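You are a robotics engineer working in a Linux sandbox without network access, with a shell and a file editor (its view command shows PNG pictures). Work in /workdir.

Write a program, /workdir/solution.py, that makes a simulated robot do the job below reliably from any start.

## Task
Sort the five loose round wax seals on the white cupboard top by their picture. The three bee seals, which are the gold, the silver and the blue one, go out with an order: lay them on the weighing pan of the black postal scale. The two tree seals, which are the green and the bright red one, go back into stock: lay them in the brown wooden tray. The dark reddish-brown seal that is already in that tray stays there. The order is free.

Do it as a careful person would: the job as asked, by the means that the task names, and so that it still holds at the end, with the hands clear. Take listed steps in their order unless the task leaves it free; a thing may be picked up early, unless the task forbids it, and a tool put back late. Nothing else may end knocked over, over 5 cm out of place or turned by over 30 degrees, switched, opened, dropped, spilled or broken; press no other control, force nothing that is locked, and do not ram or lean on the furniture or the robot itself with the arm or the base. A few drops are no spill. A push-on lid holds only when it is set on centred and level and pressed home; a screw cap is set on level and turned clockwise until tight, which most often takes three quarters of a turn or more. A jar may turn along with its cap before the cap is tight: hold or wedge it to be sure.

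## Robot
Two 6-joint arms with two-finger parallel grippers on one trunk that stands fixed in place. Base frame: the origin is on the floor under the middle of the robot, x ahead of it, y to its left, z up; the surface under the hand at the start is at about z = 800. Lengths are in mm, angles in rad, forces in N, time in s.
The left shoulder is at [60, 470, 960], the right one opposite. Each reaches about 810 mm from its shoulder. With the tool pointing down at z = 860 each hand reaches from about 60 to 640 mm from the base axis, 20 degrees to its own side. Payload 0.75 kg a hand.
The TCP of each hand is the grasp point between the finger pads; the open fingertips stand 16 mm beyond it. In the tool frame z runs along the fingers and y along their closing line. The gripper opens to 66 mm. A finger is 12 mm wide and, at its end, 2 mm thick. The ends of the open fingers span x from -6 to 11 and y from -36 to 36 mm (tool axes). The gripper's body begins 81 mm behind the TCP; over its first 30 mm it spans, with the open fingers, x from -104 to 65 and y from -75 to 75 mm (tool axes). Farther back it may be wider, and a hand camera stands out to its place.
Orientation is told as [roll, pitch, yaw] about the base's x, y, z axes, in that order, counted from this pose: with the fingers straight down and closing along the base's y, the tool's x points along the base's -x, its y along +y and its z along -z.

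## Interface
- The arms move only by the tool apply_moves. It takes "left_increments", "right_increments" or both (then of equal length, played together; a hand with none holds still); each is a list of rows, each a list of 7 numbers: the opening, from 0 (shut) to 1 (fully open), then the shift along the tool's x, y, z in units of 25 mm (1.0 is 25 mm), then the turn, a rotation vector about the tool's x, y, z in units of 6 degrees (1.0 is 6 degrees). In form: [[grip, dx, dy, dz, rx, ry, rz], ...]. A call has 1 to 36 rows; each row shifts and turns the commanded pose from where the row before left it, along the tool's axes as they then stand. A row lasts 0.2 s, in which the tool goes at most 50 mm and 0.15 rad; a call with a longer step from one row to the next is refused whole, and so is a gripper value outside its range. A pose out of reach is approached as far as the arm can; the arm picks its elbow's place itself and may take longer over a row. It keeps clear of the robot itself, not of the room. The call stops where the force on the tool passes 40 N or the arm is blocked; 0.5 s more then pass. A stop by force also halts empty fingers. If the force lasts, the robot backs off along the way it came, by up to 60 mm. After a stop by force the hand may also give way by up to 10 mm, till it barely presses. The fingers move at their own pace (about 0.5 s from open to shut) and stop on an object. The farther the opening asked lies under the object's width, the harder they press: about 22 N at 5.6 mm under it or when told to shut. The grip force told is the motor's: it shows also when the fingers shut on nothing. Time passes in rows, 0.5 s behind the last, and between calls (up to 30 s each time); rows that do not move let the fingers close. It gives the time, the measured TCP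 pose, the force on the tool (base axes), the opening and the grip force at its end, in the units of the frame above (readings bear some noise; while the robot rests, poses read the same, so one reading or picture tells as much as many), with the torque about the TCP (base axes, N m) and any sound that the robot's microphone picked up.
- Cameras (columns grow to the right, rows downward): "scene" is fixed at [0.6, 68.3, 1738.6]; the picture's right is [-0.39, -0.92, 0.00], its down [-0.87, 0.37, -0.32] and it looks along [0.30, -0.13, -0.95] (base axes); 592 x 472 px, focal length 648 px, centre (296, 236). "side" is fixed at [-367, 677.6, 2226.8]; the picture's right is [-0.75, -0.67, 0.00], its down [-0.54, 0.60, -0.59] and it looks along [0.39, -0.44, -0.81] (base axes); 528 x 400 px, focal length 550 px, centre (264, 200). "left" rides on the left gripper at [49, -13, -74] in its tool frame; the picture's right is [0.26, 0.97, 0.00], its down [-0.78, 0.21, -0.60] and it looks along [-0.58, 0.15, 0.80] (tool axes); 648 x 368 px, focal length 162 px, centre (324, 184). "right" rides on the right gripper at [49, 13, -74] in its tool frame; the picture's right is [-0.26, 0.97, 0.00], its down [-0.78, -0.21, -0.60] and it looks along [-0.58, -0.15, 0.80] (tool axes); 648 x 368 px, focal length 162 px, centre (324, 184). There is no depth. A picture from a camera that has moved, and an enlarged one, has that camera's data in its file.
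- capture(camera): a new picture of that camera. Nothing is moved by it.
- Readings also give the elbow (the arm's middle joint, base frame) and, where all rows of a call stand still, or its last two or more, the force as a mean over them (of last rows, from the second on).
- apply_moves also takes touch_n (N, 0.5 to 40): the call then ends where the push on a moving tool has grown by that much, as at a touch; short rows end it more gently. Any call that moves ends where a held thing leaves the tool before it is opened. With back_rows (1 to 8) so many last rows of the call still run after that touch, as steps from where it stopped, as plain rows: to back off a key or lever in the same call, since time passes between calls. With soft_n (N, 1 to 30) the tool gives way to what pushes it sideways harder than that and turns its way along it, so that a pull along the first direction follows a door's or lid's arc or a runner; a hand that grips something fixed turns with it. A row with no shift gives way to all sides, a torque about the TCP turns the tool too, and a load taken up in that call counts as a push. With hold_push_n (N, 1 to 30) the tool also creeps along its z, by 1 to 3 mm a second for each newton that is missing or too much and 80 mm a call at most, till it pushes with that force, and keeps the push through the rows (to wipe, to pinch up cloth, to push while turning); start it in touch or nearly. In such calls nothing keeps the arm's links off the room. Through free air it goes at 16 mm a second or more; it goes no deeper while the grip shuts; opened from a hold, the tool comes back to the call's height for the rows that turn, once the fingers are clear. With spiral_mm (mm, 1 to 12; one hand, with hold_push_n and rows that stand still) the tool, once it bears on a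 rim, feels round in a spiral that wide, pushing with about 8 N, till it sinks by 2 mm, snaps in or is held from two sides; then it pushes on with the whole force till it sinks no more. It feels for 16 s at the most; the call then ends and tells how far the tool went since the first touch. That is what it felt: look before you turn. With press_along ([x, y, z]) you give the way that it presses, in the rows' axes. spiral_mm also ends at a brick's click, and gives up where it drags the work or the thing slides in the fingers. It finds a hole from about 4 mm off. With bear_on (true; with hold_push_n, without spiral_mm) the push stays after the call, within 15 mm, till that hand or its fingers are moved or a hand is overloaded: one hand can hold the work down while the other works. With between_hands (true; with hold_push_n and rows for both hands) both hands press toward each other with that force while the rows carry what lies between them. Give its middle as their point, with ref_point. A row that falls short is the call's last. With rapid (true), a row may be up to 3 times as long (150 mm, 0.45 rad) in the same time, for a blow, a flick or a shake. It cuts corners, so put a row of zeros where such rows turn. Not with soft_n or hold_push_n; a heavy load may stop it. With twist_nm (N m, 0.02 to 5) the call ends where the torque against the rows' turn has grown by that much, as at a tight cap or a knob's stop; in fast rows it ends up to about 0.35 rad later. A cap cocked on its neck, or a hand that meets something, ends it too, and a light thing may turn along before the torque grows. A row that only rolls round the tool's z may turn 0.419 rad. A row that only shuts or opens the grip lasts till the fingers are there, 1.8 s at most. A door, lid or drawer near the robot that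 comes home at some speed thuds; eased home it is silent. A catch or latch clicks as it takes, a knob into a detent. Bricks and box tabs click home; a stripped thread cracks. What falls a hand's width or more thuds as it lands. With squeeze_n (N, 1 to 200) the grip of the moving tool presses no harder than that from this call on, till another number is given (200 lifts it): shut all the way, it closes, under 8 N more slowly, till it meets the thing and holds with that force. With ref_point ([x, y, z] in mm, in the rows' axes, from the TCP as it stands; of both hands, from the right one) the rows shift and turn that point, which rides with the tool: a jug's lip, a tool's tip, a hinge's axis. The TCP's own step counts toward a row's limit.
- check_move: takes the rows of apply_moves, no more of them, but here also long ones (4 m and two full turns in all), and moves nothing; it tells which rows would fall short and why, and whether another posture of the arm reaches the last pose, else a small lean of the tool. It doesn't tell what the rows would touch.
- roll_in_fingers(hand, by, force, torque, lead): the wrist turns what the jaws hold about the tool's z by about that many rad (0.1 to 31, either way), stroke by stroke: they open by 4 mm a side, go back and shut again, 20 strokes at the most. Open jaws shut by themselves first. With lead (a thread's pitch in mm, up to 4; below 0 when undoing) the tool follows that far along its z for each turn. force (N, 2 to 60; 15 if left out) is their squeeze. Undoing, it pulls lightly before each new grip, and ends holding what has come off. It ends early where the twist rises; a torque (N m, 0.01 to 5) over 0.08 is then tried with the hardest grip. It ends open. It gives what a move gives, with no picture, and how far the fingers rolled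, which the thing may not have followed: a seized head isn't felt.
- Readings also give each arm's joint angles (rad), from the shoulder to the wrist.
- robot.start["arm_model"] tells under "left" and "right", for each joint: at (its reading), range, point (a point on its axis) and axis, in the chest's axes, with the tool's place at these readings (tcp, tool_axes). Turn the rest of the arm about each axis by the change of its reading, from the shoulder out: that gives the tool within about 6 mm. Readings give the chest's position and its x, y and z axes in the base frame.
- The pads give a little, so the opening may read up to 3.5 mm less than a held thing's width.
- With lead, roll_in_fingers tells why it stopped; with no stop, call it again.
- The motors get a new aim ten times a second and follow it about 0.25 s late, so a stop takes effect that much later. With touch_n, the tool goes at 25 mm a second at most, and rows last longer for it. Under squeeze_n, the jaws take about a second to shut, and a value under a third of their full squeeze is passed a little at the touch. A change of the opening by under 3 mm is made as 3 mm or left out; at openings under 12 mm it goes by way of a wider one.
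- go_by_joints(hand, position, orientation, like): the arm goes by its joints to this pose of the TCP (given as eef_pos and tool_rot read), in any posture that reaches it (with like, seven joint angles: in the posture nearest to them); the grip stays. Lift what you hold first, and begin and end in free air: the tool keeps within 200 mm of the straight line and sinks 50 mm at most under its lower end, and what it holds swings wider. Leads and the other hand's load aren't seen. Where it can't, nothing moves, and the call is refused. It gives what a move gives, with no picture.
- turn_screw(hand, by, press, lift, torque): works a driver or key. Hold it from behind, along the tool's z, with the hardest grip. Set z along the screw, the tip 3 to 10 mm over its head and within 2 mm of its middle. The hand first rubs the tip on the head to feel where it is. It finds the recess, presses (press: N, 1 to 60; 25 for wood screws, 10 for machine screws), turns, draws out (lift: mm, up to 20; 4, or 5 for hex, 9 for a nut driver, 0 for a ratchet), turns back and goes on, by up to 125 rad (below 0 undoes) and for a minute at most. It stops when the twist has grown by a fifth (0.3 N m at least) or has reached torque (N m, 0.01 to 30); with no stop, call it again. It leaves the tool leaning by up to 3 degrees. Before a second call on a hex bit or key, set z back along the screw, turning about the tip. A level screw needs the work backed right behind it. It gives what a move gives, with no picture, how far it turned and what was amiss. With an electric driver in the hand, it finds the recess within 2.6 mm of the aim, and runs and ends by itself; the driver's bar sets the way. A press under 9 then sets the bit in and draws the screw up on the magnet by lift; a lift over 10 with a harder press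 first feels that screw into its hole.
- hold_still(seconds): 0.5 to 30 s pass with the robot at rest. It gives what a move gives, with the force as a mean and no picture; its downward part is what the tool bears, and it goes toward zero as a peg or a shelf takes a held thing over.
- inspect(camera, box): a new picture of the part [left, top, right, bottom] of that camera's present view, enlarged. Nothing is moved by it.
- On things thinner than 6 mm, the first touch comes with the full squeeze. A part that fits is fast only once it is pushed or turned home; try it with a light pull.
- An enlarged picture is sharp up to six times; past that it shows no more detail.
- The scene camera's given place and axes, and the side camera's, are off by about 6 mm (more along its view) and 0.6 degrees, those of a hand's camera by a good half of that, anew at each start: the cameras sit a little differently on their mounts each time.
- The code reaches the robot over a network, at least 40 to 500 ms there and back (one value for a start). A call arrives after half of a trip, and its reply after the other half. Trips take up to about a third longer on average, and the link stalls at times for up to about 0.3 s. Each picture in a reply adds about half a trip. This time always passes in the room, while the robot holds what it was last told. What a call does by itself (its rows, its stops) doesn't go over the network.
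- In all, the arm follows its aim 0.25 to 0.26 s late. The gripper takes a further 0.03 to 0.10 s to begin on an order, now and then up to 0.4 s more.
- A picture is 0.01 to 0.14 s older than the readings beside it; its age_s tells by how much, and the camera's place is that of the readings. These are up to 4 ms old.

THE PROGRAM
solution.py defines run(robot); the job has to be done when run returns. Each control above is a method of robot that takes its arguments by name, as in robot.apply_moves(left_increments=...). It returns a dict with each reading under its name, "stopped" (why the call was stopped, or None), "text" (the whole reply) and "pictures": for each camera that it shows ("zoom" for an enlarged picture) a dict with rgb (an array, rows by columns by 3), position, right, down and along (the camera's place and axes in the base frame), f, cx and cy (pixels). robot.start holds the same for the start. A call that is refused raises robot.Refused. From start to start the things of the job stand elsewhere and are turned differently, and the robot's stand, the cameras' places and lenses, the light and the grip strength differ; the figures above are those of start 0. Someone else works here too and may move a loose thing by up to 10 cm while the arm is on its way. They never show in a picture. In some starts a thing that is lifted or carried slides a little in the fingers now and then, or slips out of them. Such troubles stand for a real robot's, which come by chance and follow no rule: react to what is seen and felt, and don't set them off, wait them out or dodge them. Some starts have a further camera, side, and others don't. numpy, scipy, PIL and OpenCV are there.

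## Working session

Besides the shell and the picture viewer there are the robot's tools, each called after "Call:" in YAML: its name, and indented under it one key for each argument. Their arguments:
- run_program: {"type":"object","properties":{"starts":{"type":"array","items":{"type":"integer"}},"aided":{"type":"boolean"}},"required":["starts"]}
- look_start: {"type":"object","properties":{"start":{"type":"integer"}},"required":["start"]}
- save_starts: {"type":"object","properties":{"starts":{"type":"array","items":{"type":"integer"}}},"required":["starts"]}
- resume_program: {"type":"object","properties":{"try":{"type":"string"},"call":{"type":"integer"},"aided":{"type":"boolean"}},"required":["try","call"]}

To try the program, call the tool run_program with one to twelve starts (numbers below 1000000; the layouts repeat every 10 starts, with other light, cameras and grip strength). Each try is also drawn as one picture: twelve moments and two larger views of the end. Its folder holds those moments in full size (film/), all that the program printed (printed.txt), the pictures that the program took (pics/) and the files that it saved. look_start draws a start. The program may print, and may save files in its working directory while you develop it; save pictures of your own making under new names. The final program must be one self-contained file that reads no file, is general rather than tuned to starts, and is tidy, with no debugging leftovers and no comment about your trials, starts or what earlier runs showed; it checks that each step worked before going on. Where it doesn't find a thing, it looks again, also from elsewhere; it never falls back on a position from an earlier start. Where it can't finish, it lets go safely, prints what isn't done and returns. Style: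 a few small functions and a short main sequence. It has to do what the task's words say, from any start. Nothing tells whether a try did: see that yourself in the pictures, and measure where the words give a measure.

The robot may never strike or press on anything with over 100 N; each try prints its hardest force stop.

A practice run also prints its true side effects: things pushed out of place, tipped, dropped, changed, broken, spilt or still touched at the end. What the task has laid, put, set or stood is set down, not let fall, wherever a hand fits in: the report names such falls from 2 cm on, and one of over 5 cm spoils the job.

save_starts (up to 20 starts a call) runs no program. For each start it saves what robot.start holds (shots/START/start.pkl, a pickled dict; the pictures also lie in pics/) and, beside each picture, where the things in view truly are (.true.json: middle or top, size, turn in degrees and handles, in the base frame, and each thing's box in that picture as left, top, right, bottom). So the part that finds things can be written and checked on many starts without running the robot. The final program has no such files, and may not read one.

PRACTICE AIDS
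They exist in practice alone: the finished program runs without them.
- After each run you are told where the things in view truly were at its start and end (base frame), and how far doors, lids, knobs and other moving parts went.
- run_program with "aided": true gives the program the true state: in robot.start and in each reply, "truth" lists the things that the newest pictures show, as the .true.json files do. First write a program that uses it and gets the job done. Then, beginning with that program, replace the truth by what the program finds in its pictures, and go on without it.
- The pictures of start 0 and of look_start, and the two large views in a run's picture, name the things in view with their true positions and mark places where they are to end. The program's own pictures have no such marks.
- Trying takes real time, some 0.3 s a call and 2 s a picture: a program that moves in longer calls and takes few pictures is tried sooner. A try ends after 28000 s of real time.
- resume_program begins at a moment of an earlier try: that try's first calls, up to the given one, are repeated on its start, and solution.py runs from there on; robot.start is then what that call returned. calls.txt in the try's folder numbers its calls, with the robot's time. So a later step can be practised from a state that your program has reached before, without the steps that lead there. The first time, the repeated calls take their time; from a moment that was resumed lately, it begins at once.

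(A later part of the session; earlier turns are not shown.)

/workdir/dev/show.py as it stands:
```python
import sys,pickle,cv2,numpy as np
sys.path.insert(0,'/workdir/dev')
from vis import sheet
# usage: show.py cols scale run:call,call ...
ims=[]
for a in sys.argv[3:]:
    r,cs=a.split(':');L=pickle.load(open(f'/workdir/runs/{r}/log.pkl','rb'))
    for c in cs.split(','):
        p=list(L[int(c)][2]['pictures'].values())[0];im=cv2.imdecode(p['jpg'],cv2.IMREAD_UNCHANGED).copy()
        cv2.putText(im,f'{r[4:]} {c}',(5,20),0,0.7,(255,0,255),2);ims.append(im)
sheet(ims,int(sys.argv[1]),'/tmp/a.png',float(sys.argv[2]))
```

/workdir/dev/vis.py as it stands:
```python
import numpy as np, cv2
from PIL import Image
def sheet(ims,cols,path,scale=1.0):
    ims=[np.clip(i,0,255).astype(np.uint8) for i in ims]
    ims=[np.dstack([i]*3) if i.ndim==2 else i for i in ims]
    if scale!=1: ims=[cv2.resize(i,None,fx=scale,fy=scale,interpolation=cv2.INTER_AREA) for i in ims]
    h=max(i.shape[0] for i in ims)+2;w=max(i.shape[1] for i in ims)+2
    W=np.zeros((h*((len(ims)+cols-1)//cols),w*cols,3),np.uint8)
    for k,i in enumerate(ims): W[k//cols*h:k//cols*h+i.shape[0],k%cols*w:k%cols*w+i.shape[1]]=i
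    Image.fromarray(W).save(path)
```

```bash
cd /workdir; ls; ls dev; cat dev/sol.py
```

```text
data
dev
pics
runs
shots
solution.py
start0
a.png
acc.py
ed.py
ev.py
exp_flip.py
exp_relay.py
fp.py
hands.png
heights.py
left.png
lib0.py
mk.py
obst.py
per.py
pnp.py
relief.py
rep.py
replay.py
right.png
scenes00.png
scenes01.png
scenes10.png
scenes11.png
show.py
slips.py
sol.py
sol_flip_experiment.py
sol_v1.py
stats.py
sum.py
t1.py
t10.py
t11.py
t2.py
t3.py
t4.py
t5.py
t6.py
t7.py
t8.py
t9.py
tail.py
truth.py
tune.py
vis.py
"""Sort the wax seals: the bees onto the scale's pan, the trees into the wooden tray.

The fixed camera maps the seals. The arms' readings are off by millimetres and degrees,
so each hand finds its true pose from the mapped seals in its own camera.
Lengths are in mm; a hand's pose is the point between its fingertips and the tool's axes.
"""
import itertools
from dataclasses import dataclass, replace

import cv2
import numpy as np
from scipy.ndimage import binary_dilation, binary_opening, map_coordinates, maximum_filter
from scipy.optimize import least_squares, minimize
from scipy.spatial.transform import Rotation

TABLE = 800.0
RIM = TABLE + 18                    # top of the scale and of the tray's walls
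AREA = np.array([[220, -380], [600, 400]])
SEAL_RADIUS, SEAL_HEIGHT = 16.5, 4.0
GOALS = {"gold": "scale", "silver": "scale", "blue": "scale", "green": "tray", "red": "tray"}
VIEWPOINTS = [(350, 50), (290, 10), (400, 130), (330, 220), (440, 220)]   # for the left hand; mirrored for the right
CLUTTER = [((0, 360), 0.35, 0, 12),      # hues, least saturation, border and height of: the brush,
           ((60, 300), 0.45, 24, 35),    # the sponge,
           ((180, 300), 0.45, 24, 75),   # the mug's handle
           ((180, 300), 0.45, 0, 98)]    # and the mug
DRIFT = [4.0, 4.0, 1.5, 0.006, 0.006, 0.02]   # of a hand's error from one picture to the next
TRIES = 7                           # for each seal
TIP = 16.0                          # from the TCP to the fingertips
FULL_OPENING, OPENING = 66.0, 50.0
UP = np.array([0.0, 0.0, 1.0])
DOWN = np.diag([-1.0, 1.0, -1.0])   # the tool's axes at zero roll, pitch and yaw


class Retry(Exception):
    """A step did not work out; the hand draws back and the top is looked at afresh."""


def turn(axes, degrees):
    return Rotation.from_euler(axes, degrees, degrees=True).as_matrix()


def grid(low, high, step):
    """The (x, y) points of a rectangle, as an array of rows by columns by 2."""
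    return np.stack(np.meshgrid(*(np.arange(a, b + 1e-6, step) for a, b in zip(low, high)), indexing="ij"), -1)


def at_height(xy, z):
    return np.concatenate([xy, np.full((*np.shape(xy)[:-1], 1), z)], -1)


# ---------------------------------------------------------------- seeing

@dataclass
class View:
    """A picture with its camera; a hand's camera also knows where the fingers are."""
    rgb: np.ndarray
    position: np.ndarray
    axes: np.ndarray
    f: float
    centre: np.ndarray
    fingers: tuple = None

    @classmethod
    def of(cls, picture):
        axes = np.stack([picture[k] for k in ("right", "down", "along")], 1)
        return cls(picture["rgb"].astype(np.float32), np.array(picture["position"]), axes,
                   picture["f"], np.array([picture["cx"], picture["cy"]]))

    def project(self, points):
        local = (points - self.position) @ self.axes
        return local[..., :2] / np.maximum(local[..., 2:], 1.0) * self.f + self.centre

    def locate(self, pixel, z):
        ray = self.axes @ np.append((pixel - self.centre) / self.f, 1)
        return self.position + ray * (z - self.position[2]) / ray[2]

    def shows(self, points):
        pixels = self.project(points)
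        seen = ((pixels > 1) & (pixels < np.array(self.rgb.shape[1::-1]) - 1)).all(-1)
        if self.fingers:
            tip, axes, opening = self.fingers
            eye, rays = (self.position - tip) @ axes, (points - self.position) @ axes
            x, y, _ = np.moveaxis(eye - rays * eye[2] / np.maximum(rays[..., 2:], 1.0), -1, 0)
            seen &= (x > 6) | (abs(y) < opening / 2 - 0.5)
        return seen

    def box(self, points):
        pixels, size = self.project(points).reshape(-1, 2), self.rgb.shape[1::-1]
        low = np.clip(pixels.min(0), 0, np.subtract(size, 40))
        return [int(v) for v in (*low, *np.clip(pixels.max(0), low + 40, size))]

    def sample(self, points):
        """The colours at a grid of points, as shares of the top's white, and which are seen."""
        pixels = (self.project(points) - 0.5).astype(np.float32)
        colours = cv2.remap(self.rgb, pixels, None, cv2.INTER_LINEAR, borderMode=cv2.BORDER_REPLICATE)
        return colours / self.white(), self.shows(points)

    def white(self):
        pixels = self.rgb[::4, ::4].reshape(-1, 3)
        level = pixels.min(1)
        return np.median(pixels[level >= 0.7 * np.percentile(level, 97)], 0) + 1


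def colour_name(colours):
    """Name a seal by its colour ratios, which hold in shadow and under glare."""
    red, green, blue = np.log(colours + 0.1).mean(0)
    if red - green > 0.25 and green - blue < 0.13:
        return "red"
    if red - green > 0.42:
        return "brown"
    if green - blue > 0.06:
        return "green" if green - red > 0.05 else "gold"
    return "blue" if blue - green > 0.12 else "silver"


def find_discs(view, low, high, step=0.5):
    """Seal-sized discs as (score, colour, pixel), best first. Their edges face one middle, all the way round."""
    points = at_height(grid(low, high, step), TABLE + SEAL_HEIGHT / 2)
    colours, seen = view.sample(points)
    image = np.log(colours + 0.05)
    image = cv2.GaussianBlur(image, (0, 0), 0.7 / step) - cv2.GaussianBlur(image, (0, 0), 2 / step)
    slope = (cv2.Sobel(image, -1, 0, 1) + 1j * cv2.Sobel(image, -1, 1, 0)) / (8 * step)
    edges = (slope ** 2).mean(2) / ((abs(slope) ** 2).mean(2) + 0.005 ** 2) * seen
    offsets = grid((-19, -19), (19, 19), step) @ [1, 1j]
    radius, angle, n = abs(offsets), np.angle(offsets), len(offsets) // 2
    facing = (abs(radius - 14.5) <= 3.5) * np.exp(2j * angle)
    fit = cv2.filter2D(edges.real, -1, facing.real) + cv2.filter2D(edges.imag, -1, facing.imag)
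    fit = cv2.GaussianBlur(fit, (0, 0), 1 / step) / abs(facing).sum()
    peaks = (fit == maximum_filter(fit, n)) & (fit > 0.25)
    outline = abs(radius - 16) <= 3
    sectors = (angle[outline] * 8 / np.pi % 16).astype(int)
    discs = []
    for i, j in np.argwhere(peaks[n:-n, n:-n]) + n:
        around = np.s_[i - n:i + n + 1, j - n:j + n + 1]
        shares = np.bincount(sectors, (edges[around] * np.exp(-2j * angle)).real[outline]) / np.bincount(sectors)
        score = np.sort(shares)[:8].mean()
        if score > 0.3 and seen[around][outline].mean() > 0.9:
            discs.append((score, colour_name(colours[around][radius < 14]), view.project(points[i, j])))
    return sorted(discs, key=lambda disc: -disc[0])


def hsv(colours):
    return np.moveaxis(cv2.cvtColor(colours.astype(np.float32), cv2.COLOR_RGB2HSV), -1, 0)


def is_black(colours):
    return colours.max(-1) < 0.4


def is_wood(colours):
    hue, saturation, value = hsv(colours)
    return (hue > 12) & (hue < 50) & (saturation > 0.3) & (value > 0.08)


@dataclass
class Place:
    """The scale, the tray or the free top between them. `room` is the part in which seals may lie."""
    side: str
    size: tuple
    room: tuple
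    floor: float
    looks: callable
    keys: tuple = ()                # where a key may be, from the middle
    middle: np.ndarray = None
    axes: np.ndarray = None
    taker: "Hand" = None            # a hand that has to reach what is laid here

    def margin(self, xy):
        """How far a point lies inside the room."""
        return (np.divide(self.room, 2) - abs((xy - self.middle) @ self.axes)).min(-1)

    def covers(self, xy, border=0):
        return (abs((xy - self.middle) @ self.axes) < np.divide(self.size, 2) + border).all(-1)


PLACES = {"scale": Place("left", (220, 170), (104, 146), RIM, is_black, tuple(itertools.product((-86, 86), (-55, 55)))),
          "tray": Place("right", (170, 130), (164, 124), TABLE + 3, is_wood)}


def find_place(place, views):
    """The place at the pose where its outline best parts its own colour from the rest."""
    points = at_height(grid(*AREA, 2), (TABLE + RIM) / 2)
    votes = np.zeros(points.shape[:2], np.float32)
    for view in views:
        colours, seen = view.sample(points)
        votes += (2 * place.looks(colours) - 1) * seen
    offsets, fits = grid((-150, -150), (150, 150), 2), []
    for angle in range(0, 180, 3):
        axes = turn("z", angle)[:2, :2]
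        outside = (abs(offsets @ axes) - np.divide(place.size, 2)).max(-1)
        inner, outer = (outside < 0) & (outside > -12), (outside > 0) & (outside < 12)
        score = cv2.filter2D(votes, -1, inner / inner.sum() - outer / outer.sum(), borderType=cv2.BORDER_CONSTANT)
        peak = np.unravel_index(score.argmax(), score.shape)
        fits.append((score[peak] / 2, points[peak][:2], axes))
    score, middle, axes = max(fits, key=lambda fit: fit[0])
    note("place", place.side, score, middle, np.degrees(np.arctan2(axes[1, 0], axes[0, 0])))
    return replace(place, middle=middle, axes=axes) if score > 0.4 else None


class Top:
    """What is known of the cupboard top: the two places and where each seal lies."""

    def __init__(self, robot):
        whole = View.of(robot.capture(camera="scene")["pictures"]["scene"])
        self.views, self.far_views, self.tiles, self.sightings = [whole], [], [], {}
        for y in np.linspace(AREA[0, 1], AREA[1, 1] - 290, 3):
            low, high = (AREA[0, 0], y), (AREA[1, 0], y + 290)
            box = whole.box(at_height(grid(low, high, 10), TABLE))
            self.tiles.append(View.of(robot.inspect(camera="scene", box=box)["pictures"]["zoom"]))
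            self.add_seals(self.tiles[-1], low, high)
        self.find_places()

    def add_seals(self, view, low, high):
        """Keep the best sighting of each colour; a hand's camera only adds those that are missing."""
        known = set(self.sightings) if view.fingers else set()
        for score, colour, pixel in find_discs(view, low, high):
            if colour not in known and score > self.sightings.get(colour, (0.44,))[0]:
                self.sightings[colour] = score, view, pixel

    def find_places(self):
        self.places = {name: find_place(place, self.views) for name, place in PLACES.items()}
        self.seals = {}
        for colour, (_, view, pixel) in self.sightings.items():
            self.seals[colour] = view.locate(pixel, TABLE + SEAL_HEIGHT / 2)
            for place in filter(None, self.places.values()):
                raised = view.locate(pixel, place.floor + SEAL_HEIGHT / 2)
                if place.covers(raised[:2]):
                    self.seals[colour] = raised
        note("seals", {c: (np.round(p, 1).tolist(), round(float(self.sightings[c][0]), 2)) for c, p in self.seals.items()})

    def add(self, view):
        self.views.append(view)
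        self.add_seals(view, *AREA)
        self.find_places()

    def to_do(self):
        """The seals that are not seen lying in their place."""
        return [colour for colour, goal in GOALS.items() if colour not in self.seals or not self.places[goal]
                or self.places[goal].margin(self.seals[colour][:2]) < SEAL_RADIUS - 2]

    def midway(self, taker):
        """The part of the top between the two places, where one hand can pass a seal to the other."""
        if not all(self.places.values()):
            raise Retry("the scale or the tray is not seen")
        middle = np.mean([place.middle for place in self.places.values()], 0) - [15, 0]
        return Place(None, None, (140, 200), TABLE, None, middle=middle, axes=np.eye(2), taker=taker)

    def obstacles(self, but):
        """Points on all that the hand has to stay clear of, other than the seal `but`."""
        circle = np.array([turn("z", angle)[0] for angle in range(0, 360, 15)]) * SEAL_RADIUS
        points = [seal + circle + UP * SEAL_HEIGHT / 2 for colour, seal in self.seals.items() if colour != but]
        for place in filter(None, self.places.values()):
            half = np.divide(place.size, 2)
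            outline = grid(-half, half, 5)
            outline = outline[(abs(outline) > half - 1).any(-1)]
            points.append(at_height(place.middle + outline @ place.axes.T, RIM + 2))
            points += [at_height(place.middle + place.axes @ key, RIM + 3) + circle for key in place.keys]
        floor = at_height(grid(*AREA, 3), TABLE)
        unknown = np.all([np.linalg.norm(floor - seal, axis=-1) > 1.5 * SEAL_RADIUS for seal in self.seals.values()]
                         + [~place.covers(floor[..., :2], 12) for place in self.places.values() if place], 0)
        samples = [(hsv(colours), unknown & seen) for colours, seen in (view.sample(floor) for view in self.views + self.far_views)]
        for (low, high), least, border, height in CLUTTER:
            mask = np.any([free & (h >= low) & (h <= high) & (s > least) & (v > 0.12) for (h, s, v), free in samples], 0)
            mask = binary_dilation(binary_opening(mask, np.ones((3, 3))), np.hypot(*grid((-24, -24), (24, 24), 3).T) <= border)
            points.append(floor[::2, ::2][mask[::2, ::2]] + UP * height)
        return np.concatenate(points)

    def grooves(self, seal):
        """Points on long dark lines near a seal, such as the gap between the top and its doors."""
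        floor = at_height(grid(seal[:2] - 60, seal[:2] + 60, 1), TABLE)
        colours, seen = max((tile.sample(floor) for tile in self.tiles), key=lambda sample: sample[1].sum())
        dark = cv2.morphologyEx(colours.mean(2), cv2.MORPH_BLACKHAT, np.ones((7, 1))) > 0.08
        return floor[cv2.morphologyEx((dark & seen).astype(np.uint8), cv2.MORPH_OPEN, np.ones((1, 25))) > 0]


# ---------------------------------------------------------------- a hand

class Hand:
    def __init__(self, robot, side):
        self.robot, self.side, self.sign = robot, side, 1 if side == "left" else -1
        self.read(robot.start)
        self.command, self.opening = self.reading, OPENING
        self.wide = View.of(robot.start["pictures"][side])
        self.camera_axes = self.reading[1].T @ self.wide.axes
        self.camera_offset = np.array([49.0, -13.0 * self.sign, -74.0 - TIP])
        self.mount = None                # the camera's shift on its mount, in tool axes
        self.error = np.zeros(6)         # true pose less read pose: shift and rotation vector
        self.doubt = np.diag([15, 15, 8, 0.07, 0.07, 0.07]) ** 2
        tip, axes = self.reading
        self.fingertip_box = self.box(tip + at_height(grid((-25, -45), (20, 45), 5), 0) @ axes.T)
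        self.fingertip_pictures = []
        model = robot.start["arm_model"][side]
        shoulder, elbow, wrist = np.array(model["point"])[[1, 3, 5]]
        self.shoulder = shoulder + robot.start["chest position"]
        self.reach = np.linalg.norm(elbow - shoulder) + np.linalg.norm(wrist - elbow) - 8    # short of straight
< truncated lines 349-394 >
...self.drive(self.command[0] + by, self.command[1], step)

    def open_to(self, opening):
        self.opening = opening
        self.shift(np.zeros(3))

    def lag(self):
        return self.command[0] - self.reading[0]

    def holds(self):
        return self.opening == 0 and self.width > 2

    def park(self):
        tip = self.command[0]
        if tip[2] < TABLE + 150:
            self.shift(UP * (TABLE + 150 - tip[2]), 20)
        self.drive(np.array([280, 460 * self.sign, TABLE + 230]), DOWN)

    def corrected(self, view, error=None):
        tip, axes = self.pose(error)
        offset = self.camera_offset + (0 if self.mount is None else self.mount)
        return replace(view, position=tip + axes @ offset, axes=axes @ self.camera_axes,
                       fingers=(tip, axes, self.width))

    def box(self, points):
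        return self.corrected(self.wide).box(points)

    def look(self, box=None):
        """A picture from the hand's camera, enlarged to the box if one is given."""
        if box is None:
            view = View.of(self.robot.capture(camera=self.side)["pictures"][self.side])
        else:
            view = View.of(self.robot.inspect(camera=self.side, box=box)["pictures"]["zoom"])
        axes = view.axes @ self.camera_axes.T
        self.reading = view.position - axes @ self.camera_offset, axes
        return self.corrected(view)

    def find_mount(self):
        """Find the camera's shift on its mount by fitting the fingertips' outline to its pictures."""
        view = self.look(self.fingertip_box)
        self.fingertip_pictures.append(np.log(view.rgb.mean(2) + 10))
        tip, axes, opening = view.fingers
        corners = np.array([[7.8, 13.4, -20], [5, 2.2, 0], [5, 0.2, 0], [-4.6, 0.2, 0], [-13, 2.6, -20]]) + [0, opening / 2, 0]
        shares = np.linspace(0.1, 0.9, 10)[:, None]
        edges = [(corners[i] * [1, side, 1], corners[i + 1] * [1, side, 1], side) for side in (-1, 1) for i in (0, 2, 3)]
        outline = tip + np.concatenate([a + (b - a) * shares for a, b, _ in edges]) @ axes.T
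        lines = [side * np.subtract(*view.project(tip + np.array([a, b]) @ axes.T)) for a, b, side in edges]
        outward = np.repeat([[dy, -dx] / np.hypot(dx, dy) for dx, dy in lines], len(shares), 0)

        def contrast(mounts, blur):
            pixels, steps = view.project(outline - (mounts @ axes.T)[:, None]) - 0.5, []
            for picture in self.fingertip_pictures:
                image = cv2.GaussianBlur(picture, (0, 0), blur)
                out, inside = (map_coordinates(image, (pixels + s * blur * outward).T[::-1], order=1, mode="nearest") for s in (1.5, -1.5))
                steps.append(np.tanh((out - inside) / 0.6))
            return np.max(steps, 0).mean(0)

        mount = np.zeros(3)
        for span, step, blur in ((np.array([12, 12, 27]), 1.5, 4), (2, 0.5, 2), (0.8, 0.2, 1.5)):
            steps = np.array(list(itertools.product(*(np.arange(-s, s + 0.01, step) for s in span * np.ones(3)))))
            mounts = mount + steps @ self.camera_axes.T
            scores = contrast(mounts, blur)
            mount = mounts[scores.argmax()]
        note("mount", self.side, mount, scores.max())
        if scores.max() > 0.76:
            self.mount = mount

    def locate(self, seals):
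        """Look at mapped seals and correct the hand's pose by them; gives the colours that fit."""
        points = np.array(list(seals.values()))
        before, prior = self.error, self.doubt + np.diag(DRIFT) ** 2
        weights = np.linalg.inv(np.linalg.cholesky(prior))
        gates = (25, 8) if self.is_level() else (70, 15, 8)
        view = self.look(self.box(points[:, None] + at_height(grid((-1, -1), (1, 1), 2).reshape(-1, 2), 0) * (gates[0] + 10)))

        def fit(matches):
            def residuals(error):
                seen = self.corrected(view, error)
                misses = [(seen.locate(pixel, seals[c][2]) - seals[c])[:2] / 0.7 for c, pixel in matches.items()]
                return np.concatenate([*misses, weights @ (error - before)])
            result = least_squares(residuals, before, x_scale=np.sqrt(prior.diagonal()))
            return result.cost - 8 * len(matches), result.x, np.linalg.inv(result.jac.T @ result.jac), list(matches)

        for gate in gates:
            seen, matches = self.corrected(view), {}
            for score, colour, pixel in find_discs(seen, points[:, :2].min(0) - gate - 25, points[:, :2].max(0) + gate + 25):
                if colour in seals and np.linalg.norm(seen.locate(pixel, seals[colour][2]) - seals[colour]) < gate:
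                    matches.setdefault(colour, pixel)
            subsets = itertools.chain(*(itertools.combinations(matches, n) for n in range(max(0, len(matches) - 2), len(matches) + 1)))
            cost, self.error, self.doubt, colours = min((fit({c: matches[c] for c in subset}) for subset in subsets), key=lambda r: r[0])
        note("locate", self.side, list(matches), len(colours), cost + 8 * len(colours), self.error[:3], np.degrees(self.error[3:]), "sd", np.sqrt(self.doubt.diagonal()) * [1, 1, 1, 57, 57, 57])
        return colours

    def in_view(self, seals, middle, radius):
        """The seal at the middle, and those within the radius that the camera can see."""
        view = self.corrected(self.wide)
        return {c: p for c, p in seals.items() if np.linalg.norm(p - middle) <= radius * view.shows(p)}

    def is_level(self):
        """Whether the hand's tilt is known well enough for both fingertips to meet the top."""
        return self.doubt.diagonal()[3:5].max() < np.radians(1.3) ** 2


# ---------------------------------------------------------------- planning

def clearance(points, tip, axes, opening):
    """The least gap between the points and the fingers or the gripper's body."""
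    x, y, z = ((points - tip) @ axes).T
    rise = np.clip(-z, 0, 70)
    fingers = np.max([abs(x) - 5 - 0.42 * rise, abs(y) - opening / 2 - 2 - 0.57 * rise, z], 0)
    body = np.max([x - 65, -104 - x, abs(y) - 75, z + 81 + TIP], 0)
    camera = np.max([abs(x - 55) - 25, abs(y) - 35, z + 72], 0)
    return min(fingers.min(), body.min(), camera.min())


def orientation(yaw, lean):
    """Tool axes with a level closing line, the fingertips leaning away from the camera's side."""
    return turn("ZY", (yaw, -lean)) @ DOWN


def bearing(hand, point):
    return np.degrees(np.arctan2(*(point - hand.shoulder)[1::-1]))


def plan_grasp(hand, seal, place, obstacles, grooves):
    """The yaw and lean that are in reach and leave the most room, here and on the way to the place."""
    tip = seal - UP * SEAL_HEIGHT / 2
    way = np.linspace(at_height(tip[:2], RIM + 15), at_height(place.middle, RIM + 15), 6)[:4]
    options = []
    for twist, lean in itertools.product(range(-90, 91, 10), range(0, 31, 3)):
        yaw = bearing(hand, tip) + twist
        axes = orientation(yaw, lean)
        slack = hand.slack(tip, axes)
        if slack > 4:
            gap = min(clearance(obstacles, tip, axes, OPENING), *(clearance(obstacles, p, axes, 32) for p in way))
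            on_groove = len(grooves) and clearance(grooves + UP * 3, tip, axes, OPENING) < 2
            options.append((min(gap, 9) + min(slack, 25) / 10 - lean / 4 - abs(twist) / 40 - 4 * on_groove, gap, slack, on_groove, yaw, lean))
    if not options:
        raise Retry("it is out of reach")
    note("grasp", max(options))
    return max(options)[-2:]


def plan_spot(hand, place, seals, obstacles, yaw, lean):
    """Where to lay a seal: well inside the place and clear of the others, leaving room for more."""
    half = np.divide(place.room, 2) - SEAL_RADIUS - 14
    options = []
    near = obstacles[np.linalg.norm(obstacles[:, :2] - place.middle, axis=1) < 220]
    for xy in place.middle + grid(-half, half, 7).reshape(-1, 2) @ place.axes.T:
        tip = at_height(xy, place.floor)
        apart = min([np.linalg.norm(xy - seal[:2]) - 2 * SEAL_RADIUS for seal in seals] + [99])
        for twist in range(-90, 91, 15):
            axes = orientation(bearing(hand, tip) + twist, lean)
            if hand.slack(tip, axes) > 8 and (not place.taker or place.taker.slack(tip, DOWN) > -10):
                gap = min(clearance(near, tip, axes, 42), apart)
                options.append((min(gap, 16) - abs(bearing(hand, tip) + twist - yaw) / 60 + np.linalg.norm(xy - place.middle) / 100, gap, tip, axes))
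    if not options:
        raise Retry("there is no spot for it within reach")
    best = max(options, key=lambda option: option[0])
    note("spot", best[:3])
    return best[2:]


# ---------------------------------------------------------------- handling

def overlook(hand, top, colour):
    """Look over the top from above; this fixes the hand's pose and fills in what the map lacks."""
    hand.opening, located = OPENING, False
    for x, y in VIEWPOINTS:
        hand.drive(np.array([x, y * hand.sign, TABLE + 185]), DOWN)
        if hand.mount is None:
            hand.find_mount()
        if hand.mount is not None and top.seals and len(hand.locate(top.seals)) >= (2 if hand.is_level() else 3):
            located = True
            top.add(hand.look())
            if hand.is_level() and top.places[GOALS[colour]] and set(GOALS) <= set(top.seals):
                break
    if not (located and top.places[GOALS[colour]] and colour in top.seals):
        raise Retry(f"the {hand.side} hand does not see all it needs")
    hand.drive(hand.command[0], orientation(0, 25))
    top.far_views.append(hand.look())


def aim(hand, seals, colour, radius=0):
    """Correct the hand's pose by a seal and its neighbours within the radius."""
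    if colour not in hand.locate(hand.in_view(seals, seals[colour], radius)):
        raise Retry("it is not where it was")


def touch_down(hand, target):
    """Sink onto the target, at last in small steps, till the fingertips stand lightly; gives their height over it."""
    trailing, forces = hand.lag()[2], [hand.force]
    hand.shift(target + UP * 5 - hand.pose()[0], 8)
    heights, free = [hand.pose()[0][2]], True
    for _ in range(24):
        aside = np.clip(0.7 * (target - hand.pose()[0])[:2], -2, 2) * free
        hand.shift(np.append(aside, -2.5))
        heights.append(hand.pose()[0][2])
        stalled, push = -np.diff(heights) < 1, hand.force - np.median(forces, 0)
        if stalled[-1] and push[2] > 4 or stalled[-3:].sum() == 3:
            hand.shift(UP * np.clip(trailing - hand.lag()[2] - 2.5, 0, 12))
            return heights[-1] - target[2]
        forces.append(hand.force)
        free = not stalled[-1] and np.linalg.norm(push) < 5
    raise Retry("the fingers meet no surface")


def pick(hand, seals, colour, yaw, lean):
    """Stand the open fingertips on both sides of a seal and grip it by its edge."""
    seal, axes = seals[colour], orientation(yaw, lean)
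    stand = seal - UP * SEAL_HEIGHT / 2 - min(lean / 4, 4) * orientation(yaw, 0)[:, 0]
    back = axes[:, 2] / axes[2, 2]
    hand.go(stand + back * 150, axes)
    hand.go(stand + back * 110, axes, 15)
    hand.locate(hand.in_view(seals, seal, 300))
    hand.go(stand + back * 47, axes, 12)
    aim(hand, seals, colour, 130)
    hand.go(stand + hand.lag() + UP * 20, axes, 10)
    aim(hand, seals, colour)
    height = touch_down(hand, stand)
    hand.locate({colour: seal})
    miss = (stand - hand.pose()[0]) @ orientation(yaw, 0)
    note("at touch", height, miss)
    if abs(height) > 15 or abs(miss[0]) > 4 or abs(miss[1]) > 6:
        raise Retry("the fingertips do not stand beside it")
    hand.error[2] -= height
    hand.open_to(0)
    note("gripped", hand.width)
    if abs(hand.width + 2 - 2 * SEAL_RADIUS) > 5:
        hand.open_to(OPENING)
        raise Retry("it does not lie flat between the fingers")


def carry(hand, spot, axes):
    """Bring the held seal low over the top to a spot and stand it there; gives the height over the spot."""
    tip, now = hand.pose()
    hand.go(at_height(tip[:2], RIM + 30), now, 10)
    hand.go(at_height(spot[:2], RIM + 30), axes, 20)
    hand.go(spot + UP * 5, axes, 8)
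    if not hand.holds():
        raise Retry("it has slipped out of the fingers")
    height = touch_down(hand, spot)
    note("set down", height, spot - hand.pose()[0])
    return height


def let_go(hand):
    """Take the push off the seal that has been set down, and open."""
    hand.shift(2.5 * UP)
    hand.open_to(hand.width + 12)


def move_seal(hand, top, colour, place):
    """Bring one seal to a place; if it cannot be laid there, it is put back."""
    note("=====", colour)
    seal, obstacles = top.seals[colour], top.obstacles(but=colour)
    yaw, lean = plan_grasp(hand, seal, place, obstacles, top.grooves(seal))
    spot, axes = plan_spot(hand, place, [p for c, p in top.seals.items() if c != colour], obstacles, yaw, lean)
    pick(hand, top.seals, colour, yaw, lean)
    try:
        if carry(hand, spot, axes) > 10:
            raise Retry("something is in its way")
    except Retry:
        hand.open_to(0)
        if hand.holds():
            carry(hand, seal - UP * SEAL_HEIGHT / 2, orientation(yaw, lean))
            let_go(hand)
        raise
    let_go(hand)


def withdraw(hand):
    """Set down whatever is still in the hand and take the arm out of the scene camera's view."""
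    for _ in range(3):
        try:
            if hand.holds():
                touch_down(hand, hand.pose()[0] - UP * 5)
                let_go(hand)
            return hand.park()
        except Retry as trouble:
            print(f"While drawing back: {trouble}.")


def attempt(robot, hands, top, colour):
    """Try to sort one seal, or to bring it into its hand's reach; gives the top as it is afterwards."""
    hand, helper = sorted(hands, key=lambda hand: hand.side != PLACES[GOALS[colour]].side)
    try:
        overlook(hand, top, colour)
        if colour not in top.to_do():
            return top
        seal, place = top.seals[colour], top.places[GOALS[colour]]
        if hand.slack(seal, DOWN) < min(-25, helper.slack(seal, DOWN) - 20):
            hand.park()
            hand, place = helper, top.midway(taker=hand)
            overlook(hand, top, colour)
        move_seal(hand, top, colour, place)
    except Retry as trouble:
        print(f"The {colour} seal needs another try: {trouble}.")
    finally:
        withdraw(hand)
    return Top(robot)


def run(robot):
    hands = [Hand(robot, "left"), Hand(robot, "right")]
    tries, left = dict.fromkeys(GOALS, 0), list(GOALS)
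    try:
        for hand in hands:
            withdraw(hand)
            hand.find_mount()
        top = Top(robot)
        while (left := top.to_do()) and tries[colour := min(left, key=tries.get)] < TRIES:
            tries[colour] += 1
            top = attempt(robot, hands, top, colour)
    except robot.Refused as trouble:
        print(f"The robot refused a call: {trouble}")
    print(f"Not sorted: {', '.join(left)}." if left else "All five seals are sorted.")
```

```bash
cd /workdir; sed -n 290,350p dev/sol.py; echo ------; diff dev/sol.py dev/sol_flip_experiment.py; echo -----; cat dev/exp_flip.py; echo ----; cat dev/tail.py
```

```text
        self.fingertip_box = self.box(tip + at_height(grid((-25, -45), (20, 45), 5), 0) @ axes.T)
        self.fingertip_pictures = []
        model = robot.start["arm_model"][side]
        shoulder, elbow, wrist = np.array(model["point"])[[1, 3, 5]]
        self.shoulder = shoulder + robot.start["chest position"]
        self.reach = np.linalg.norm(elbow - shoulder) + np.linalg.norm(wrist - elbow) - 8    # short of straight
        self.length = np.linalg.norm(model["tcp"] - wrist) + TIP

    def read(self, reply):
        axes = Rotation.from_euler("xyz", reply[f"{self.side}_tool_rot"]).as_matrix() @ DOWN
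        self.reading = reply[f"{self.side}_eef_pos"] + TIP * axes[:, 2], axes
        self.width, self.force = reply[f"{self.side}_grip_width"], np.array(reply[f"{self.side}_ft_force"])

    def pose(self, error=None):
        error = self.error if error is None else error
        return self.reading[0] + error[:3], Rotation.from_rotvec(error[3:]).as_matrix() @ self.reading[1]

    def as_read(self, tip, axes):
        return tip - self.error[:3], Rotation.from_rotvec(-self.error[3:]).as_matrix() @ axes

    def wrist(self, tip, axes):
        return tip - self.length * axes[:, 2] - self.shoulder

    def slack(self, tip, axes):
        """How much farther the arm could stretch with the fingertips a little above this point."""
        return self.reach - np.linalg.norm(self.wrist(*self.as_read(tip + UP * 55, axes)))

    def drive(self, tip, axes, step=30.0):
        """Move the commanded pose, in the readings' terms, in a straight line and let the arm settle."""
        wrist = self.wrist(tip, axes)
        tip = tip - wrist * max(0, 1 - self.reach / np.linalg.norm(wrist))
        start, start_axes = self.command
        shift = tip - start - TIP * (axes - start_axes)[:, 2]
        rotation = Rotation.from_matrix(start_axes.T @ axes).as_rotvec()
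        count = int(min(34, 1 + max(np.linalg.norm(shift) / step, np.linalg.norm(rotation) / 0.12)))
        grip, rows = self.opening / FULL_OPENING, []
        for i in range(count):
            now = start_axes @ Rotation.from_rotvec(rotation * i / count).as_matrix()
            rows.append([grip, *(shift @ now / count / 25).tolist(), *(np.degrees(rotation) / count / 6).tolist()])
        reply = self.robot.apply_moves(**{f"{self.side}_increments": rows + [[grip] + [0.0] * 6] * 2})
        self.read(reply)
        self.command = tip, axes
        note("drive", self.side, reply["clock"], "cmd", tip, "read", self.reading[0], "true", self.pose()[0], "tilt", np.degrees(self.pose()[1][2, :2]), "F", reply[f"{self.side}_ft_force"], "w", self.width, reply["stopped"])
        if reply["stopped"] or "out of reach" in reply["text"]:
            self.command = self.reading
            raise Retry(f"the {self.side} arm's move ended early ({reply['stopped'] or 'out of reach'})")

    def go(self, tip, axes, step=30.0):
        self.drive(*self.as_read(tip, axes), step)

    def shift(self, by, step=10.0):
        self.drive(self.command[0] + by, self.command[1], step)

    def open_to(self, opening):
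        self.opening = opening
        self.shift(np.zeros(3))

    def lag(self):
        return self.command[0] - self.reading[0]

    def holds(self):
------
235a236,241
>     def is_face_down(self, colour):
>         """Whether a seal shows its smooth back instead of its picture."""
>         colours, _ = self.sightings[colour][1].sample(self.seals[colour] + at_height(grid((-8, -8), (8, 8), 0.5), 0))
>         note("relief", colour, 100 * np.log(cv2.GaussianBlur(colours.mean(2), (0, 0), 1.2) + 0.05).std())
>         return np.log(cv2.GaussianBlur(colours.mean(2), (0, 0), 1.2) + 0.05).std() < 0.04
> 
237c243
<         """The seals that are not seen lying in their place."""
---
>         """The seals that are not seen lying face up in their place."""
239c245
<                 or self.places[goal].margin(self.seals[colour][:2]) < SEAL_RADIUS - 2]
---
>                 or self.places[goal].margin(self.seals[colour][:2]) < SEAL_RADIUS - 2 or self.is_face_down(colour)]
484c490
< def plan_spot(hand, place, seals, obstacles, yaw, lean):
---
> def plan_spot(hand, place, seals, obstacles, yaw, lean, twists=range(-120, 121, 15)):
488c494
<     near = obstacles[np.linalg.norm(obstacles[:, :2] - place.middle, axis=1) < 220]
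---
>     near = obstacles[np.linalg.norm(obstacles[:, :2] - place.middle, axis=1) < 260]
492,496c498,504
<         for twist in range(-90, 91, 15):
<             axes = orientation(bearing(hand, tip) + twist, lean)
<             if hand.slack(tip, axes) > 8 and (not place.taker or place.taker.slack(tip, DOWN) > -10):
<                 gap = min(clearance(near, tip, axes, 42), apart)
<                 options.append((min(gap, 16) - abs(bearing(hand, tip) + twist - yaw) / 60 + np.linalg.norm(xy - place.middle) / 100, gap, tip, axes))
---
>         if place.taker and place.taker.slack(tip, DOWN) < -10:
>             continue
>         for twist in twists:
>             axes = orientation(yaw + twist, lean)
>             if abs(yaw + twist - bearing(hand, tip)) < 110 and hand.slack(tip, axes) > 8:
>                 gap = min(clearance(near, tip, axes, 42), apart, 16)
>                 options.append((gap - abs(twist) / 60 + np.linalg.norm(xy - place.middle) / 100, tip, axes))
499,501c507,508
<     best = max(options, key=lambda option: option[0])
<     note("spot", best[:3])
<     return best[2:]
---
>     note("spot", max(options, key=lambda option: option[0])[:2])
>     return max(options, key=lambda option: option[0])[1:]
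506c513
< def overlook(hand, top, colour):
---
> def overlook(hand, top, colour, goal):
516c523
<             if hand.is_level() and top.places[GOALS[colour]] and set(GOALS) <= set(top.seals):
---
>             if hand.is_level() and top.places[goal] and set(GOALS) <= set(top.seals):
518c525
<     if not (located and top.places[GOALS[colour]] and colour in top.seals):
---
>     if not (located and top.places[goal] and colour in top.seals):
573a581,587
> def cross(hand, xy, axes, height):
>     """Rise to a height over the rims and move across at that height."""
>     tip, now = hand.pose()
>     hand.go(at_height(tip[:2], RIM + height), now, 10)
>     hand.go(at_height(xy, RIM + height), axes, 20)
> 
> 
576,578c590
<     tip, now = hand.pose()
<     hand.go(at_height(tip[:2], RIM + 30), now, 10)
<     hand.go(at_height(spot[:2], RIM + 30), axes, 20)
---
>     cross(hand, spot[:2], axes, 30)
611a624,646
> def turn_over(hand, top, colour, scale):
>     """Tilt a seal that fell on its face and sweep its low edge onto the scale, whose side swings it round."""
>     note("===== turn over", colour)
>     seal, obstacles = top.seals[colour], top.obstacles(but=colour)
>     spot, axes = plan_spot(hand, scale, top.seals.values(), obstacles, -90, 30, twists=[0])
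>     flat_spot, flat_axes = plan_spot(hand, scale, top.seals.values(), obstacles, -90, -30)
>     cross(hand, spot[:2], axes, 130)
>     hand.go(spot + UP * 30, axes, 15)
>     touch_down(hand, spot + UP * 8)
>     level = hand.reading[0][2] + 2.5        # at which the fingertips just clear the pan
>     note("level", level, hand.pose()[0])
>     hand.shift(UP * 130, 20)
>     pick(hand, top.seals, colour, *plan_grasp(hand, seal, scale, obstacles, top.grooves(seal)))
>     carry(hand, flat_spot, flat_axes)       # pressed flat at this lean, it hangs steeply at the other
>     way = scale.middle + [[0, y - scale.size[1] / 2] for y in range(-60, 21, 5)]
>     cross(hand, way[0], axes, 45)
>     for xy in way:
>         hand.shift(np.append(xy - hand.pose()[0][:2], level - hand.reading[0][2]))
>         note("sweep", round(scale.middle[1] - 85 - xy[1]), hand.reading[0][2] - level, hand)
>     carry(hand, spot, axes)
>     let_go(hand)
> 
> 
625,626c660,663
<     """Try to sort one seal, or to bring it into its hand's reach; gives the top as it is afterwards."""
<     hand, helper = sorted(hands, key=lambda hand: hand.side != PLACES[GOALS[colour]].side)
---
>     """Try to sort one seal, or to get it face up and into its hand's reach; gives the top as it is afterwards."""
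>     face_down = colour in top.seals and top.is_face_down(colour)
>     goal = "scale" if face_down else GOALS[colour]
>     hand, helper = sorted(hands, key=lambda hand: hand.side != PLACES[goal].side)
628c665
<         overlook(hand, top, colour)
---
>         overlook(hand, top, colour, goal)
631c668
<         seal, place = top.seals[colour], top.places[GOALS[colour]]
---
>         seal, place = top.seals[colour], top.places[goal]
635,636c672,676
<             overlook(hand, top, colour)
<         move_seal(hand, top, colour, place)
---
>             overlook(hand, top, colour, goal)
>         if face_down and not place.taker:
>             turn_over(hand, top, colour, place)
>         else:
>             move_seal(hand, top, colour, place)
-----

_note = note
def note(*a):
    if a[0] == "sweep":
        hand, a = a[-1], a[:-1]
        if a[1] in (20, 0, -20):
            r = _R.inspect(camera=hand.side, box=hand.fingertip_box)
            T = [t for t in r.get("truth", []) if "wax seal" in t["name"] and "tray" not in t["name"] and "centre" in t]
            T = sorted(T, key=lambda t: np.linalg.norm(np.array(t["centre"]) - hand.pose()[0]))[:1]
            _note("TRUTH", *a[1:], [(t["centre"], t.get("tilt")) for t in T], hand.pose()[0], hand.width)
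        return
    _note(*a)

_run0 = _run
def _run(robot):
    hands = {s: Hand(robot, s) for s in ("left", "right")}
    for h in hands.values():
        h.park(); h.find_mount()
    rng = np.random.default_rng(int(abs(robot.start["left_eef_pos"][0]) * 10 + robot.start["pictures"]["scene"]["position"][0] * 100) % 100000)
    top = Top(robot)
    for colour in [str(rng.choice(["gold", "silver", "blue"])), max(["green", "red"], key=lambda c: hands["left"].slack(top.seals[c], DOWN))]:
        for _ in range(3):
            h = hands["left"]
            try:
                overlook(h, top, colour, "scale")
                turn_over(h, top, colour, top.places["scale"])
            except Retry as e:
                print("setup", e)
            withdraw(h)
            top = Top(robot)
            if colour in top.seals and top.is_face_down(colour):
                break
    note("===== SETUP DONE")
    for h in hands.values():
        if h.mount is not None: h.find_mount = lambda: None
    globals()["Hand"] = lambda robot, side: hands[side]
    pass
    _run0(robot)
----


# ================= debug harness
import pickle, time, traceback
np.set_printoptions(precision=1, suppress=True, linewidth=250, legacy="1.25")
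_TR = []
def note(*a):
    def f(v):
        if isinstance(v, (float, np.floating)): return f"{v:.2f}"
        if isinstance(v, tuple): return "(" + " ".join(f(x) for x in v) + ")"
        return str(v)
    _TR.append(f"[{_R.n}] " + " ".join(f(v) for v in a))
class _Rec:
    def __init__(s, robot):
        s.robot, s.start, s.Refused, s.log, s.n = robot, robot.start, robot.Refused, [("start", {}, robot.start)], 0
    def __getattr__(s, name):
        def call(**k):
            r = getattr(s.robot, name)(**k); s.n += 1
            s.log.append((name, k, r)); return r
        return call
_run = run
def run(robot):
    global _R, print
    _R = _Rec(robot); real = print
    def print(*a):
        note("PRINT", *a); real(*a)
    try:
        _run(_R)
    except Exception:
        note(traceback.format_exc()); raise
    finally:
        note("cpu", time.process_time())
        open("trace.txt", "w").write("\n".join(_TR) + "\n")
        for _, _, r in _R.log:
            for p in r.get("pictures", {}).values():
                p["jpg"] = cv2.imencode(".png", p.pop("rgb"))[1]
        pickle.dump(_R.log, open("log.pkl", "wb"))
```

```bash
cd /workdir; python dev/show.py 3 0.6 021_start8:590,592,594; ls runs | tail -30
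```

```text
014_start43
014_start44
014_start45
014_start47
014_start48
014_start49
014_start56
015_start100
015_start101
015_start102
015_start103
015_start104
015_start105
015_start106
015_start107
015_start108
015_start109
016_start7
017_start3
017_start7
018_start3
018_start7
019_start3
019_start7
020_start3
020_start7
021_start3
021_start4
021_start7
021_start8
```

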